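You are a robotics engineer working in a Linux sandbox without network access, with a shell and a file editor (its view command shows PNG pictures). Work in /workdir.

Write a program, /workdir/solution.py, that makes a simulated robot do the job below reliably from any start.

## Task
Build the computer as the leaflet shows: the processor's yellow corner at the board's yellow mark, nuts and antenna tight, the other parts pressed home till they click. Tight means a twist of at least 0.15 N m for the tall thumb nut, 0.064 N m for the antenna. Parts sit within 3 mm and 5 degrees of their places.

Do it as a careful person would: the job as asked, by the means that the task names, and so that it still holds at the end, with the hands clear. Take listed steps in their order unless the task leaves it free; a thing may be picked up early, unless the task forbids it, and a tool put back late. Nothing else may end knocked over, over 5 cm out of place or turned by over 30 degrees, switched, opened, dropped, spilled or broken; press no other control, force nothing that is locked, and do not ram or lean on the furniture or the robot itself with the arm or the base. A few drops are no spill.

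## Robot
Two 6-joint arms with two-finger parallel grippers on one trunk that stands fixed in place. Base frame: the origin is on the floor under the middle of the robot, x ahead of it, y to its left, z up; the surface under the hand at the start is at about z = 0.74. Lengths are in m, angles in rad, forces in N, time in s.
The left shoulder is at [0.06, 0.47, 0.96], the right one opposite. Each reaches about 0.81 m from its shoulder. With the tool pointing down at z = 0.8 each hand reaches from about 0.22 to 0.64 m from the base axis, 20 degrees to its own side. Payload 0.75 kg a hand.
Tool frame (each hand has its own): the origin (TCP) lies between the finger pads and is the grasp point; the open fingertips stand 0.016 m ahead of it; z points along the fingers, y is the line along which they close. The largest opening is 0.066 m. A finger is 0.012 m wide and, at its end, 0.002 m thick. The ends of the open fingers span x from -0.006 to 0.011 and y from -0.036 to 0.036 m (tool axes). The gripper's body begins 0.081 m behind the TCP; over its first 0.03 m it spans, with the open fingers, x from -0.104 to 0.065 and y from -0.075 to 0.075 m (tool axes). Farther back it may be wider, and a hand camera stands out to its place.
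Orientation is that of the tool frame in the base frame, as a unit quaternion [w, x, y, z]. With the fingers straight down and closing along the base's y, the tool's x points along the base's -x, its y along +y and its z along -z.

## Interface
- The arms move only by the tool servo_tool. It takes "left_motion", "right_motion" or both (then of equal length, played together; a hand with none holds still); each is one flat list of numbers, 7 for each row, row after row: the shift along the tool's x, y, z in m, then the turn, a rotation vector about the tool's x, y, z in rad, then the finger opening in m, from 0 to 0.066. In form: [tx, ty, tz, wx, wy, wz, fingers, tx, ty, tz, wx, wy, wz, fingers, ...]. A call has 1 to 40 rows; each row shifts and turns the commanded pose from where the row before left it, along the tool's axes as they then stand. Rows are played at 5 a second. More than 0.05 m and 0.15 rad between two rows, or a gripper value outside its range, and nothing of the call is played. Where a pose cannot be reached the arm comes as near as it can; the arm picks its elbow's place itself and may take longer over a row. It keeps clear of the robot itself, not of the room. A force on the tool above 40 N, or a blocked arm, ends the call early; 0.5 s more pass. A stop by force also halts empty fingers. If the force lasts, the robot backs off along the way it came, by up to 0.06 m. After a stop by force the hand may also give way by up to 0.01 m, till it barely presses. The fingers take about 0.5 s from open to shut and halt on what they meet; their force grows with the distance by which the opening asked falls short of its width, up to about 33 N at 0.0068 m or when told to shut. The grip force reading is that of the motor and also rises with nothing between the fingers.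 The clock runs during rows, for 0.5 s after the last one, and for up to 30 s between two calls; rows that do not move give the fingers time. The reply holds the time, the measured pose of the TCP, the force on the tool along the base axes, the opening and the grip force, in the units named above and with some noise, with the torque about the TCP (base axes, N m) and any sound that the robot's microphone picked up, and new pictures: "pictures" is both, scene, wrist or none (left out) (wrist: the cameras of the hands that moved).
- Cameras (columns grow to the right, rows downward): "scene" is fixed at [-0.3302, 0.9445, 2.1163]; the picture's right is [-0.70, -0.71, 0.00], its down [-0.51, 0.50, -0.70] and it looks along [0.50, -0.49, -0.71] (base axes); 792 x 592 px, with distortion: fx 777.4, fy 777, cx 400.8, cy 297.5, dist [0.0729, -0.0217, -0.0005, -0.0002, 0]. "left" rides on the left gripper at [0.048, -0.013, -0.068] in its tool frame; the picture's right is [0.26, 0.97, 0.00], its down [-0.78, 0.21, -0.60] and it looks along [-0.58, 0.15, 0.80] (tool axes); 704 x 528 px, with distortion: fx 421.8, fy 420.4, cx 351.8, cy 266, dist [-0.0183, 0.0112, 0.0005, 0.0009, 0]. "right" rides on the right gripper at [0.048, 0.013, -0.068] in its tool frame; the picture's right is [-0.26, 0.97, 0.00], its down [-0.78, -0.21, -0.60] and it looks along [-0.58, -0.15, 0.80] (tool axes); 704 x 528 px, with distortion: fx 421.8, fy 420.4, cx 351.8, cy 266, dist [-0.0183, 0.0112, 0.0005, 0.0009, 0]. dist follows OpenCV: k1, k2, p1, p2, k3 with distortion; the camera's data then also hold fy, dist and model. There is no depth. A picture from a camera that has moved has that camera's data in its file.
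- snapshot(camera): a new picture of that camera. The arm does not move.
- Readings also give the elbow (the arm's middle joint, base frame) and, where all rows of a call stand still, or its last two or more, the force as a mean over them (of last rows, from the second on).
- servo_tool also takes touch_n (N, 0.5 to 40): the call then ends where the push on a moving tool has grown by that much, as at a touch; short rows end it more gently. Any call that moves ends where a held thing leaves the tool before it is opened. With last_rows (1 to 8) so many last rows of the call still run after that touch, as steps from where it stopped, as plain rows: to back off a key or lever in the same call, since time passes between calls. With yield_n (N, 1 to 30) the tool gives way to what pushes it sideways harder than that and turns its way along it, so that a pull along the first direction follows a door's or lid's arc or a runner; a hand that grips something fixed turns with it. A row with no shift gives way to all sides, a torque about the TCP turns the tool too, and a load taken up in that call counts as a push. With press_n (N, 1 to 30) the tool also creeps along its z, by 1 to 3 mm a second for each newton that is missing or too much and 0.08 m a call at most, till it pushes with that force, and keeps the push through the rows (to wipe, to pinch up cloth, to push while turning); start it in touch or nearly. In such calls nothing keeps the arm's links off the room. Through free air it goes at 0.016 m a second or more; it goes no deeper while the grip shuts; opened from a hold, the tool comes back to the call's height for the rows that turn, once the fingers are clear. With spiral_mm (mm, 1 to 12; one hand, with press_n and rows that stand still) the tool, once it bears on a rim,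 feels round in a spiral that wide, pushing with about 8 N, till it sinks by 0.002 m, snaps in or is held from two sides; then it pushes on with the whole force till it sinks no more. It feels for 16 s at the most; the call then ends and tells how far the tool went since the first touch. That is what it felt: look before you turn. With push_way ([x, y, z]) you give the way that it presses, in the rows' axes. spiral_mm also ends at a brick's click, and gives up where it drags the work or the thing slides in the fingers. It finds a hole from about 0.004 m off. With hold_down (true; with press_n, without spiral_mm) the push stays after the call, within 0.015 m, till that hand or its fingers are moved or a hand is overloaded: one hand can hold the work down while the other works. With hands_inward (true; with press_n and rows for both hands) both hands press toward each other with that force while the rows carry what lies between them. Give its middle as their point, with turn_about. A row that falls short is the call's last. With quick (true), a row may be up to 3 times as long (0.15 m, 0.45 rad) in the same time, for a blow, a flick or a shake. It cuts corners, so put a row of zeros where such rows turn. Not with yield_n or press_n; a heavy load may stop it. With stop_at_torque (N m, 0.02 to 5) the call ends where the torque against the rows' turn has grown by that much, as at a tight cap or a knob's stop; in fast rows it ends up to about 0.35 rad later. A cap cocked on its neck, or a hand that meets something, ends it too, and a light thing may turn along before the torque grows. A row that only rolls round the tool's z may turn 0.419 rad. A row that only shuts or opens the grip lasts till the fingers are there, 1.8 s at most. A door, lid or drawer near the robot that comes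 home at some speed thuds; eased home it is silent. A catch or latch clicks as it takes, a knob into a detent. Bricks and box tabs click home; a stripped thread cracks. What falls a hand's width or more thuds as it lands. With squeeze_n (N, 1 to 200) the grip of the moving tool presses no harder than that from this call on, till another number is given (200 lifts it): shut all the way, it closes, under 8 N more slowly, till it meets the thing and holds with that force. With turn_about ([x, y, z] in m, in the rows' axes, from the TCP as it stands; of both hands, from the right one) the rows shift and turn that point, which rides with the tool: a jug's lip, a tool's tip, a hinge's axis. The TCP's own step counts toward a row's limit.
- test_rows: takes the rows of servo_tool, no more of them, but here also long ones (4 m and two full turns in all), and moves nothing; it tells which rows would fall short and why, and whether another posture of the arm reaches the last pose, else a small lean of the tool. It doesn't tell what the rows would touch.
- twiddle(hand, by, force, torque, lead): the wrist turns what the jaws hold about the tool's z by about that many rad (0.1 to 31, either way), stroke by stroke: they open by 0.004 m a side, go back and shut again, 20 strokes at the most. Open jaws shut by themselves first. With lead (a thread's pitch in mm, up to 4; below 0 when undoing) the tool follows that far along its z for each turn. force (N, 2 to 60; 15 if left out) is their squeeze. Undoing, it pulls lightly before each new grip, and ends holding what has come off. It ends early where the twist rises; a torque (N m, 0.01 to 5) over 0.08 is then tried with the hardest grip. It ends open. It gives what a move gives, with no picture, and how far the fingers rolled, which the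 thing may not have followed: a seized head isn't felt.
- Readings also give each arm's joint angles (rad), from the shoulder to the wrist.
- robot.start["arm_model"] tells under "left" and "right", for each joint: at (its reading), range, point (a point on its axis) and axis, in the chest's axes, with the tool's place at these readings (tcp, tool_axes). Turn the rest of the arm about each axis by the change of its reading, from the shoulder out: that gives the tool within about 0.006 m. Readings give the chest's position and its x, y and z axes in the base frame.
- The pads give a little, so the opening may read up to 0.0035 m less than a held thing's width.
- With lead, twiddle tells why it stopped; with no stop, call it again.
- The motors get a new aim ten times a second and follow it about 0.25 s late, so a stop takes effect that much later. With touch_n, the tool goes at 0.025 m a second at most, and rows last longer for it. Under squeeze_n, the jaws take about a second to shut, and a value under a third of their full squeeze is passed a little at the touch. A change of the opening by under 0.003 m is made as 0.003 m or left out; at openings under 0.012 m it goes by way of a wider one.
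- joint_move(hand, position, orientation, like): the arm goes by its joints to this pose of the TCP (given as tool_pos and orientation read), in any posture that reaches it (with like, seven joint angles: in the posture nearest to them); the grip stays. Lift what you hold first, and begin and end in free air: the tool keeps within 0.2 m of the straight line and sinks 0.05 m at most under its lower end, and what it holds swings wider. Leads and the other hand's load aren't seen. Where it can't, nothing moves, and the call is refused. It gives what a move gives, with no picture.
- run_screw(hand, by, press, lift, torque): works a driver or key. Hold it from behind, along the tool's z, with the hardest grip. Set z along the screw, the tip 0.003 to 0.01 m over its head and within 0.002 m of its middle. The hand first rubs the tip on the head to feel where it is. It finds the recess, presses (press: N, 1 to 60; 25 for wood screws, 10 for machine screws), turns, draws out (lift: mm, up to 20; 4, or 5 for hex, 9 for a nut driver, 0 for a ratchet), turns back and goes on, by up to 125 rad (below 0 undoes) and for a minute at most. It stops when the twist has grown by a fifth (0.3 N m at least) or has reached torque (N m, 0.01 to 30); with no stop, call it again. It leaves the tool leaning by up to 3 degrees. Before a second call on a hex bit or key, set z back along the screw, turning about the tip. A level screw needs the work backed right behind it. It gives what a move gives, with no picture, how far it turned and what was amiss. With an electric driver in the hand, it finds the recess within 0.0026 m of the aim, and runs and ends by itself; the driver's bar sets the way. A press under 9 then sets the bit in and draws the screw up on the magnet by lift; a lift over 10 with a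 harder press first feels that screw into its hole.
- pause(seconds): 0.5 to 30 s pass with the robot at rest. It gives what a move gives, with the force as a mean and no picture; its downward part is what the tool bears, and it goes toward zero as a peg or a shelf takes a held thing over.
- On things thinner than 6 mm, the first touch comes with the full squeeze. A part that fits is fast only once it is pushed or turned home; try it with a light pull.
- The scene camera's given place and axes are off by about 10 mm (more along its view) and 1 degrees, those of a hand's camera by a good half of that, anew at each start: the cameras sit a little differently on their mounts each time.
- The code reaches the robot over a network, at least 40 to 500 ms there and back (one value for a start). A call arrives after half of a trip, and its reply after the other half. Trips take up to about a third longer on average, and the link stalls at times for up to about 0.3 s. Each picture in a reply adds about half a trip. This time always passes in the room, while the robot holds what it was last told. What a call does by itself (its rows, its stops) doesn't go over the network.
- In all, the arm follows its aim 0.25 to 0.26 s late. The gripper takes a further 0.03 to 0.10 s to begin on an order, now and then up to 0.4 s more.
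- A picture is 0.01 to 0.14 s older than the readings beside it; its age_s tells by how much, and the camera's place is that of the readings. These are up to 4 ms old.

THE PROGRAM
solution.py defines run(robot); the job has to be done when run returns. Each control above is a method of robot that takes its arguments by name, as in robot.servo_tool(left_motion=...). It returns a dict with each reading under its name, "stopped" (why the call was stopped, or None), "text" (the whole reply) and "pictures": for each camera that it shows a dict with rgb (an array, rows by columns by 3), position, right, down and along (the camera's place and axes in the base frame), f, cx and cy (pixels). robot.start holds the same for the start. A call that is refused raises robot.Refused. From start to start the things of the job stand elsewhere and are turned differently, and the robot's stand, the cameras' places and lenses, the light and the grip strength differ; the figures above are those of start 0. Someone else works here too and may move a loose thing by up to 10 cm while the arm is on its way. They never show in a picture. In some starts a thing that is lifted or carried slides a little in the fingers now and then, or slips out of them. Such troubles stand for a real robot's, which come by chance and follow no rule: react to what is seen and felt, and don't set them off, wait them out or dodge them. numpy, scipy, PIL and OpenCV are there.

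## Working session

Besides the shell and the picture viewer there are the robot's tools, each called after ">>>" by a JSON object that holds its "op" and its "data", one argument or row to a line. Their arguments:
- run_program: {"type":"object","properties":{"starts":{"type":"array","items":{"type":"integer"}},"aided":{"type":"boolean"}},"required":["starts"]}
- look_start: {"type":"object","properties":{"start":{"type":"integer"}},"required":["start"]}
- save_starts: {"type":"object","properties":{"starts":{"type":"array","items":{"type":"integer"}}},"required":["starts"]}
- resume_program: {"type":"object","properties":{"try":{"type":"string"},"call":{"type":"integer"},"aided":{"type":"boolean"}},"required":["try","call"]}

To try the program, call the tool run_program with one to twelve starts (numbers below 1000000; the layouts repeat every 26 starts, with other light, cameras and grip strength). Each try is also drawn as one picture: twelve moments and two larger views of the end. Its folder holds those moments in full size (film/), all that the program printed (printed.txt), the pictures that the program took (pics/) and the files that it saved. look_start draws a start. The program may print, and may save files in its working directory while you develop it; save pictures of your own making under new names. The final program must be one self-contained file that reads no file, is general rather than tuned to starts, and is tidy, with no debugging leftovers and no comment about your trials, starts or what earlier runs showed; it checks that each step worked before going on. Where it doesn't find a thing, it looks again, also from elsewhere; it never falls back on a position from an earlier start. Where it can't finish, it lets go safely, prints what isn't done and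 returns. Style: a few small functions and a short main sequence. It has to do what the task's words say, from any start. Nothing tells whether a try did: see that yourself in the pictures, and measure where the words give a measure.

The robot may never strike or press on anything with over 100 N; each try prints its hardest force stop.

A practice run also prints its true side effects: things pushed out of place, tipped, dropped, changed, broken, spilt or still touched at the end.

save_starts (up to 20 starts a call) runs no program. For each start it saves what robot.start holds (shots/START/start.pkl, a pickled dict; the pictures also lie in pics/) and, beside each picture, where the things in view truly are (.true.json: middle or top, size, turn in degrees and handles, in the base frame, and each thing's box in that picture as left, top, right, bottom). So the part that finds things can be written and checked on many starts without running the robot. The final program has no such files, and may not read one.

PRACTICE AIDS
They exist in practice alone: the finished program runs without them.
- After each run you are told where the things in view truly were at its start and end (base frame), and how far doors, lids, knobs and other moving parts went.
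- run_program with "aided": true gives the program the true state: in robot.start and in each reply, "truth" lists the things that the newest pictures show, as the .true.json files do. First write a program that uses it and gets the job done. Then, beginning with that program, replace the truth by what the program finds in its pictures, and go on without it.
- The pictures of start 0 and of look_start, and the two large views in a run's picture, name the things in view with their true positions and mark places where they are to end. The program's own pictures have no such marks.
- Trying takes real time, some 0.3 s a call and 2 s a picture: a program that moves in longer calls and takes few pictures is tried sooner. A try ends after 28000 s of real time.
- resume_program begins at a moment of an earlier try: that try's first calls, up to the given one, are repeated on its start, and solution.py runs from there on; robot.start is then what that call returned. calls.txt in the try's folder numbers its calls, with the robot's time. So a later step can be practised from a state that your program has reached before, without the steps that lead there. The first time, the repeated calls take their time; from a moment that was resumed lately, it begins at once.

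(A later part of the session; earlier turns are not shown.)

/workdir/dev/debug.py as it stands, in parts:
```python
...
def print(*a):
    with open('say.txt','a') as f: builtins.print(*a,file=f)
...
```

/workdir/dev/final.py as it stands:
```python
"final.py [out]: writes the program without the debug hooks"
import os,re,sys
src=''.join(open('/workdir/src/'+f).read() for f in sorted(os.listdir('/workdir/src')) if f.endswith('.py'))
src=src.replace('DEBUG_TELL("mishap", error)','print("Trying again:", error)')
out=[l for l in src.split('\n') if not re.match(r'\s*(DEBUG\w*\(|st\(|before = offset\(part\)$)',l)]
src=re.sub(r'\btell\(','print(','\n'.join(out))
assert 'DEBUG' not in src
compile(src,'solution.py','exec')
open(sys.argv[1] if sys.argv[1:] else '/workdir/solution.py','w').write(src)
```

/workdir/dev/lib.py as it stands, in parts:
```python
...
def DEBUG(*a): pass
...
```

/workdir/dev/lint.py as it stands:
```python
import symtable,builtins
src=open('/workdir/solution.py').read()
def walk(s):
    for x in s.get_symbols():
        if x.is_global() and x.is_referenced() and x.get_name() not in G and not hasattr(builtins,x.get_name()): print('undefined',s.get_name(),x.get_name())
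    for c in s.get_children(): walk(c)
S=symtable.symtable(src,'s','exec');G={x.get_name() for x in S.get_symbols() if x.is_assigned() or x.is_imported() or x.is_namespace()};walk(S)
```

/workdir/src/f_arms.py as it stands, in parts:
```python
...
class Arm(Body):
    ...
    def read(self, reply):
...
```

>>> {"op": "run_program", "data": {
  "starts": [358,359,360,361,362,363],
  "aided": true
}}

```text
start 358: the program ran to its end; ended at 2036 s after 1085 calls; force stops 0; side effects: none; picture: runs/071_start358/film.png
truly, at the start (base frame, m): processor middle [0.631, 0.266, 0.759], turned -94.0 degrees; cooler middle [0.771, 0.284, 0.754], turned -107.0 degrees; tall thumb nut middle [0.632, 0.364, 0.76], turned -114.0 degrees; tall thumb nut middle [0.629, 0.417, 0.76], turned -55.0 degrees; cooler fan middle [0.751, 0.48, 0.748], turned -114.0 degrees; red memory stick middle [0.434, 0.326, 0.763], turned -85.0 degrees; white memory stick middle [0.431, 0.364, 0.763], turned -85.0 degrees; white memory stick middle [0.437, 0.288, 0.763], turned -85.0 degrees; red memory stick middle [0.44, 0.251, 0.763], turned -85.0 degrees; graphics card middle [0.653, -0.215, 0.782], turned -88.0 degrees; sound card middle [0.603, -0.216, 0.773], turned -88.0 degrees; teal drive middle [0.493, -0.167, 0.794], turned -83.0 degrees; teal drive middle [0.499, -0.215, 0.794], turned -83.0 degrees; purple heat sink middle [0.519, -0.328, 0.748], turned -85.0 degrees; yellow flash stick middle [0.353, -0.078, 0.77], turned -120.0 degrees; antenna middle [0.323, -0.129, 0.801], turned -120.0 degrees
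truly, at the end (base frame, m): cooler middle [0.441, 0.096, 0.783], turned -94.0 degrees; tall thumb nut middle [0.487, 0.092, 0.793], turned -158.0 degrees; tall thumb nut middle [0.396, 0.099, 0.793], turned -133.0 degrees; cooler fan middle [0.441, 0.096, 0.805], turned 176.0 degrees; red memory stick middle [0.445, 0.177, 0.778], turned -94.0 degrees; white memory stick middle [0.443, 0.154, 0.778], turned -94.0 degrees; white memory stick middle [0.435, 0.038, 0.778], turned 86.0 degrees; red memory stick middle [0.434, 0.015, 0.779], turned 86.0 degrees; graphics card middle [0.341, 0.122, 0.798], turned -93.0 degrees; sound card middle [0.294, 0.141, 0.788], turned -94.0 degrees; teal drive middle [0.452, -0.041, 0.801], turned -94.0 degrees; teal drive middle [0.45, -0.072, 0.801], turned -94.0 degrees; purple heat sink middle [0.313, 0.008, 0.768], turned -94.0 degrees; yellow flash stick middle [0.351, -0.054, 0.777], turned -94.0 degrees; antenna middle [0.291, -0.049, 0.808], turned -139.0 degrees; memory holder middle [0.427, 0.313, 0.75], turned -85.0 degrees
253 mishap forced retry thumb nut
393 mishap forced retry thumb nut
908 mishap forced retry antenna
The computer is built.
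calls 1085 pictures 244 clock 2036.0 cpu 107

start 359: the program ran to its end; ended at 1992 s after 1092 calls; force stops 0; side effects: none; picture: runs/071_start359/film.png
truly, at the start (base frame, m): processor middle [0.665, 0.265, 0.759], turned -84.0 degrees; cooler middle [0.674, 0.372, 0.754], turned -83.0 degrees; tall thumb nut middle [0.559, 0.486, 0.76], turned -98.0 degrees; tall thumb nut middle [0.505, 0.489, 0.76], turned -115.0 degrees; cooler fan middle [0.639, 0.462, 0.748], turned -53.0 degrees; red memory stick middle [0.487, 0.34, 0.763], turned -99.0 degrees; white memory stick middle [0.493, 0.378, 0.763], turned -99.0 degrees; white memory stick middle [0.482, 0.303, 0.763], turned -99.0 degrees; red memory stick middle [0.476, 0.265, 0.763], turned -99.0 degrees; graphics card middle [0.676, -0.203, 0.782], turned -87.0 degrees; sound card middle [0.626, -0.206, 0.773], turned -87.0 degrees; teal drive middle [0.519, -0.163, 0.794], turned -86.0 degrees; teal drive middle [0.522, -0.21, 0.794], turned -86.0 degrees; purple heat sink middle [0.497, -0.307, 0.748], turned -62.0 degrees; yellow flash stick middle [0.373, -0.218, 0.77], turned -73.0 degrees; antenna middle [0.391, -0.275, 0.801], turned -73.0 degrees
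truly, at the end (base frame, m): cooler middle [0.439, 0.091, 0.783], turned -90.0 degrees; tall thumb nut middle [0.486, 0.091, 0.793], turned -140.0 degrees; tall thumb nut middle [0.394, 0.09, 0.793], turned 173.0 degrees; cooler fan middle [0.439, 0.091, 0.805], turned -89.0 degrees; red memory stick middle [0.437, 0.172, 0.778], turned -90.0 degrees; white memory stick middle [0.437, 0.149, 0.778], turned -89.0 degrees; white memory stick middle [0.438, 0.033, 0.779], turned 91.0 degrees; red memory stick middle [0.438, 0.01, 0.778], turned 91.0 degrees; graphics card middle [0.337, 0.11, 0.798], turned -89.0 degrees; sound card middle [0.289, 0.125, 0.788], turned -89.0 degrees; teal drive middle [0.461, -0.045, 0.801], turned -89.0 degrees; teal drive middle [0.461, -0.076, 0.801], turned -89.0 degrees; purple heat sink middle [0.319, -0.006, 0.768], turned -89.0 degrees; yellow flash stick middle [0.361, -0.065, 0.777], turned -89.0 degrees; antenna middle [0.301, -0.066, 0.808], turned -45.0 degrees; memory holder middle [0.481, 0.327, 0.75], turned -98.0 degrees
208 mishap forced retry thumb nut
373 mishap forced retry thumb nut
891 mishap forced retry antenna
The computer is built.
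calls 1092 pictures 236 clock 1991.7 cpu 91

start 360: the program ran to its end; ended at 1869 s after 1053 calls; force stops 0; side effects: none; picture: runs/071_start360/film.png
truly, at the start (base frame, m): processor middle [0.71, 0.331, 0.759], turned -108.0 degrees; cooler middle [0.663, 0.423, 0.754], turned -87.0 degrees; tall thumb nut middle [0.574, 0.395, 0.76], turned -112.0 degrees; tall thumb nut middle [0.558, 0.442, 0.76], turned -125.0 degrees; cooler fan middle [0.747, 0.512, 0.748], turned -117.0 degrees; red memory stick middle [0.42, 0.388, 0.763], turned -88.0 degrees; white memory stick middle [0.418, 0.426, 0.763], turned -88.0 degrees; white memory stick middle [0.421, 0.35, 0.763], turned -88.0 degrees; red memory stick middle [0.422, 0.312, 0.763], turned -88.0 degrees; graphics card middle [0.682, -0.178, 0.782], turned -105.0 degrees; sound card middle [0.635, -0.165, 0.773], turned -105.0 degrees; teal drive middle [0.523, -0.123, 0.794], turned -99.0 degrees; teal drive middle [0.515, -0.171, 0.794], turned -99.0 degrees; purple heat sink middle [0.457, -0.258, 0.748], turned -103.0 degrees; yellow flash stick middle [0.327, -0.058, 0.77], turned -105.0 degrees; antenna middle [0.311, -0.116, 0.801], turned -105.0 degrees
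truly, at the end (base frame, m): cooler middle [0.419, 0.146, 0.783], turned -89.0 degrees; tall thumb nut middle [0.465, 0.147, 0.793], turned -149.0 degrees; tall thumb nut middle [0.373, 0.145, 0.793], turned -167.0 degrees; cooler fan middle [0.419, 0.146, 0.805], turned -179.0 degrees; red memory stick middle [0.415, 0.227, 0.778], turned -89.0 degrees; white memory stick middle [0.416, 0.204, 0.778], turned -89.0 degrees; white memory stick middle [0.418, 0.088, 0.778], turned 91.0 degrees; red memory stick middle [0.418, 0.065, 0.778], turned 91.0 degrees; graphics card middle [0.316, 0.164, 0.798], turned -89.0 degrees; sound card middle [0.268, 0.179, 0.788], turned -88.0 degrees; teal drive middle [0.441, -0.021, 0.801], turned -89.0 degrees; teal drive middle [0.441, 0.01, 0.801], turned -89.0 degrees; purple heat sink middle [0.298, 0.048, 0.768], turned -89.0 degrees; yellow flash stick middle [0.341, -0.01, 0.777], turned -89.0 degrees; antenna middle [0.281, -0.011, 0.808], turned -99.0 degrees; memory holder middle [0.419, 0.371, 0.75], turned -87.0 degrees
240 mishap forced retry thumb nut
373 mishap forced retry thumb nut
882 mishap forced retry antenna
The computer is built.
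calls 1053 pictures 236 clock 1868.8 cpu 93

start 361: the program ran to its end; ended at 2009 s after 1044 calls; force stops 0; side effects: none; picture: runs/071_start361/film.png
truly, at the start (base frame, m): processor middle [0.645, 0.253, 0.759], turned -107.0 degrees; cooler middle [0.646, 0.341, 0.754], turned -92.0 degrees; tall thumb nut middle [0.663, 0.45, 0.76], turned -61.0 degrees; tall thumb nut middle [0.541, 0.41, 0.76], turned -104.0 degrees; cooler fan middle [0.75, 0.356, 0.748], turned -86.0 degrees; red memory stick middle [0.453, 0.308, 0.763], turned -79.0 degrees; white memory stick middle [0.445, 0.345, 0.763], turned -79.0 degrees; white memory stick middle [0.46, 0.27, 0.763], turned -79.0 degrees; red memory stick middle [0.467, 0.233, 0.763], turned -79.0 degrees; graphics card middle [0.756, -0.311, 0.782], turned -89.0 degrees; sound card middle [0.706, -0.312, 0.773], turned -89.0 degrees; teal drive middle [0.547, -0.235, 0.794], turned -88.0 degrees; teal drive middle [0.549, -0.283, 0.794], turned -88.0 degrees; purple heat sink middle [0.433, -0.245, 0.748], turned -99.0 degrees; yellow flash stick middle [0.326, -0.117, 0.77], turned -73.0 degrees; antenna middle [0.343, -0.175, 0.801], turned -73.0 degrees
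truly, at the end (base frame, m): cooler middle [0.422, 0.078, 0.783], turned -92.0 degrees; tall thumb nut middle [0.376, 0.08, 0.793], turned -161.0 degrees; tall thumb nut middle [0.468, 0.076, 0.793], turned 147.0 degrees; cooler fan middle [0.422, 0.078, 0.805], turned 177.0 degrees; red memory stick middle [0.424, 0.159, 0.778], turned -93.0 degrees; white memory stick middle [0.423, 0.136, 0.778], turned -92.0 degrees; white memory stick middle [0.418, 0.02, 0.778], turned 88.0 degrees; red memory stick middle [0.417, -0.003, 0.779], turned 88.0 degrees; graphics card middle [0.321, 0.102, 0.798], turned -92.0 degrees; sound card middle [0.274, 0.12, 0.788], turned -92.0 degrees; teal drive middle [0.436, -0.059, 0.801], turned -92.0 degrees; teal drive middle [0.435, -0.09, 0.801], turned -92.0 degrees; purple heat sink middle [0.296, -0.013, 0.768], turned -92.0 degrees; yellow flash stick middle [0.336, -0.074, 0.777], turned -92.0 degrees; antenna middle [0.276, -0.071, 0.808], turned -120.0 degrees; memory holder middle [0.455, 0.289, 0.75], turned -79.0 degrees
232 mishap forced retry thumb nut
360 mishap forced retry thumb nut
860 mishap forced retry antenna
The computer is built.
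calls 1044 pictures 244 clock 2008.7 cpu 108

start 362: the program ran to its end; ended at 1952 s after 1087 calls; force stops 0; side effects: none; picture: runs/071_start362/film.png
truly, at the start (base frame, m): processor middle [0.666, 0.312, 0.759], turned -98.0 degrees; cooler middle [0.777, 0.396, 0.754], turned -56.0 degrees; tall thumb nut middle [0.621, 0.488, 0.76], turned -102.0 degrees; tall thumb nut middle [0.569, 0.545, 0.76], turned -100.0 degrees; cooler fan middle [0.717, 0.536, 0.748], turned -60.0 degrees; red memory stick middle [0.507, 0.413, 0.763], turned -85.0 degrees; white memory stick middle [0.504, 0.451, 0.763], turned -85.0 degrees; white memory stick middle [0.511, 0.376, 0.763], turned -85.0 degrees; red memory stick middle [0.514, 0.338, 0.763], turned -85.0 degrees; graphics card middle [0.635, -0.233, 0.782], turned -88.0 degrees; sound card middle [0.586, -0.235, 0.773], turned -88.0 degrees; teal drive middle [0.499, -0.11, 0.794], turned -90.0 degrees; teal drive middle [0.5, -0.158, 0.794], turned -90.0 degrees; purple heat sink middle [0.382, -0.24, 0.748], turned -119.0 degrees; yellow flash stick middle [0.253, -0.019, 0.77], turned -52.0 degrees; antenna middle [0.289, -0.066, 0.801], turned -52.0 degrees
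truly, at the end (base frame, m): cooler middle [0.434, 0.145, 0.783], turned -90.0 degrees; tall thumb nut middle [0.389, 0.144, 0.793], turned 180.0 degrees; tall thumb nut middle [0.481, 0.144, 0.793], turned -148.0 degrees; cooler fan middle [0.434, 0.145, 0.805], turned -180.0 degrees; red memory stick middle [0.433, 0.225, 0.778], turned -90.0 degrees; white memory stick middle [0.433, 0.202, 0.779], turned -90.0 degrees; white memory stick middle [0.433, 0.086, 0.778], turned -90.0 degrees; red memory stick middle [0.434, 0.063, 0.778], turned -89.0 degrees; graphics card middle [0.333, 0.163, 0.798], turned -89.0 degrees; sound card middle [0.284, 0.178, 0.788], turned -89.0 degrees; teal drive middle [0.456, 0.008, 0.801], turned -90.0 degrees; teal drive middle [0.456, -0.023, 0.801], turned -90.0 degrees; purple heat sink middle [0.314, 0.047, 0.768], turned 90.0 degrees; yellow flash stick middle [0.356, -0.012, 0.777], turned -90.0 degrees; antenna middle [0.296, -0.012, 0.808], turned -88.0 degrees; memory holder middle [0.505, 0.396, 0.75], turned -84.0 degrees
256 mishap forced retry thumb nut
383 mishap forced retry thumb nut
922 mishap forced retry antenna
The computer is built.
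calls 1087 pictures 247 clock 1952.2 cpu 100

start 363: the program ran to its end; ended at 2061 s after 1150 calls; force stops 0; side effects: none; picture: runs/071_start363/film.png
truly, at the start (base frame, m): processor middle [0.721, 0.279, 0.759], turned -81.0 degrees; cooler middle [0.711, 0.415, 0.754], turned -81.0 degrees; tall thumb nut middle [0.627, 0.5, 0.76], turned -80.0 degrees; tall thumb nut middle [0.408, 0.51, 0.76], turned -83.0 degrees; cooler fan middle [0.712, 0.507, 0.748], turned -99.0 degrees; red memory stick middle [0.52, 0.387, 0.763], turned -99.0 degrees; white memory stick middle [0.526, 0.425, 0.763], turned -99.0 degrees; white memory stick middle [0.514, 0.35, 0.763], turned -99.0 degrees; red memory stick middle [0.509, 0.312, 0.763], turned -99.0 degrees; graphics card middle [0.673, -0.222, 0.782], turned -72.0 degrees; sound card middle [0.626, -0.237, 0.773], turned -72.0 degrees; teal drive middle [0.508, -0.119, 0.794], turned -82.0 degrees; teal drive middle [0.515, -0.166, 0.794], turned -82.0 degrees; purple heat sink middle [0.392, -0.167, 0.748], turned -123.0 degrees; yellow flash stick middle [0.296, -0.053, 0.77], turned -76.0 degrees; antenna middle [0.31, -0.111, 0.801], turned -76.0 degrees
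truly, at the end (base frame, m): cooler middle [0.431, 0.147, 0.783], turned -90.0 degrees; tall thumb nut middle [0.385, 0.147, 0.793], turned 129.0 degrees; tall thumb nut middle [0.477, 0.148, 0.793], turned -36.0 degrees; cooler fan middle [0.431, 0.147, 0.805], turned -180.0 degrees; red memory stick middle [0.428, 0.228, 0.778], turned -90.0 degrees; white memory stick middle [0.429, 0.205, 0.778], turned -89.0 degrees; white memory stick middle [0.43, 0.089, 0.778], turned -89.0 degrees; red memory stick middle [0.431, 0.066, 0.778], turned -89.0 degrees; graphics card middle [0.329, 0.166, 0.798], turned -89.0 degrees; sound card middle [0.281, 0.181, 0.789], turned -89.0 degrees; teal drive middle [0.453, 0.011, 0.801], turned -89.0 degrees; teal drive middle [0.454, -0.02, 0.801], turned -90.0 degrees; purple heat sink middle [0.311, 0.05, 0.768], turned -90.0 degrees; yellow flash stick middle [0.354, -0.009, 0.777], turned -90.0 degrees; antenna middle [0.294, -0.01, 0.808], turned -85.0 degrees; memory holder middle [0.513, 0.37, 0.75], turned -99.0 degrees
226 mishap forced retry thumb nut
386 mishap forced retry thumb nut
471 mishap I have lost the fan
956 mishap forced retry antenna
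The computer is built.
calls 1150 pictures 257 clock 2061.3 cpu 110
```

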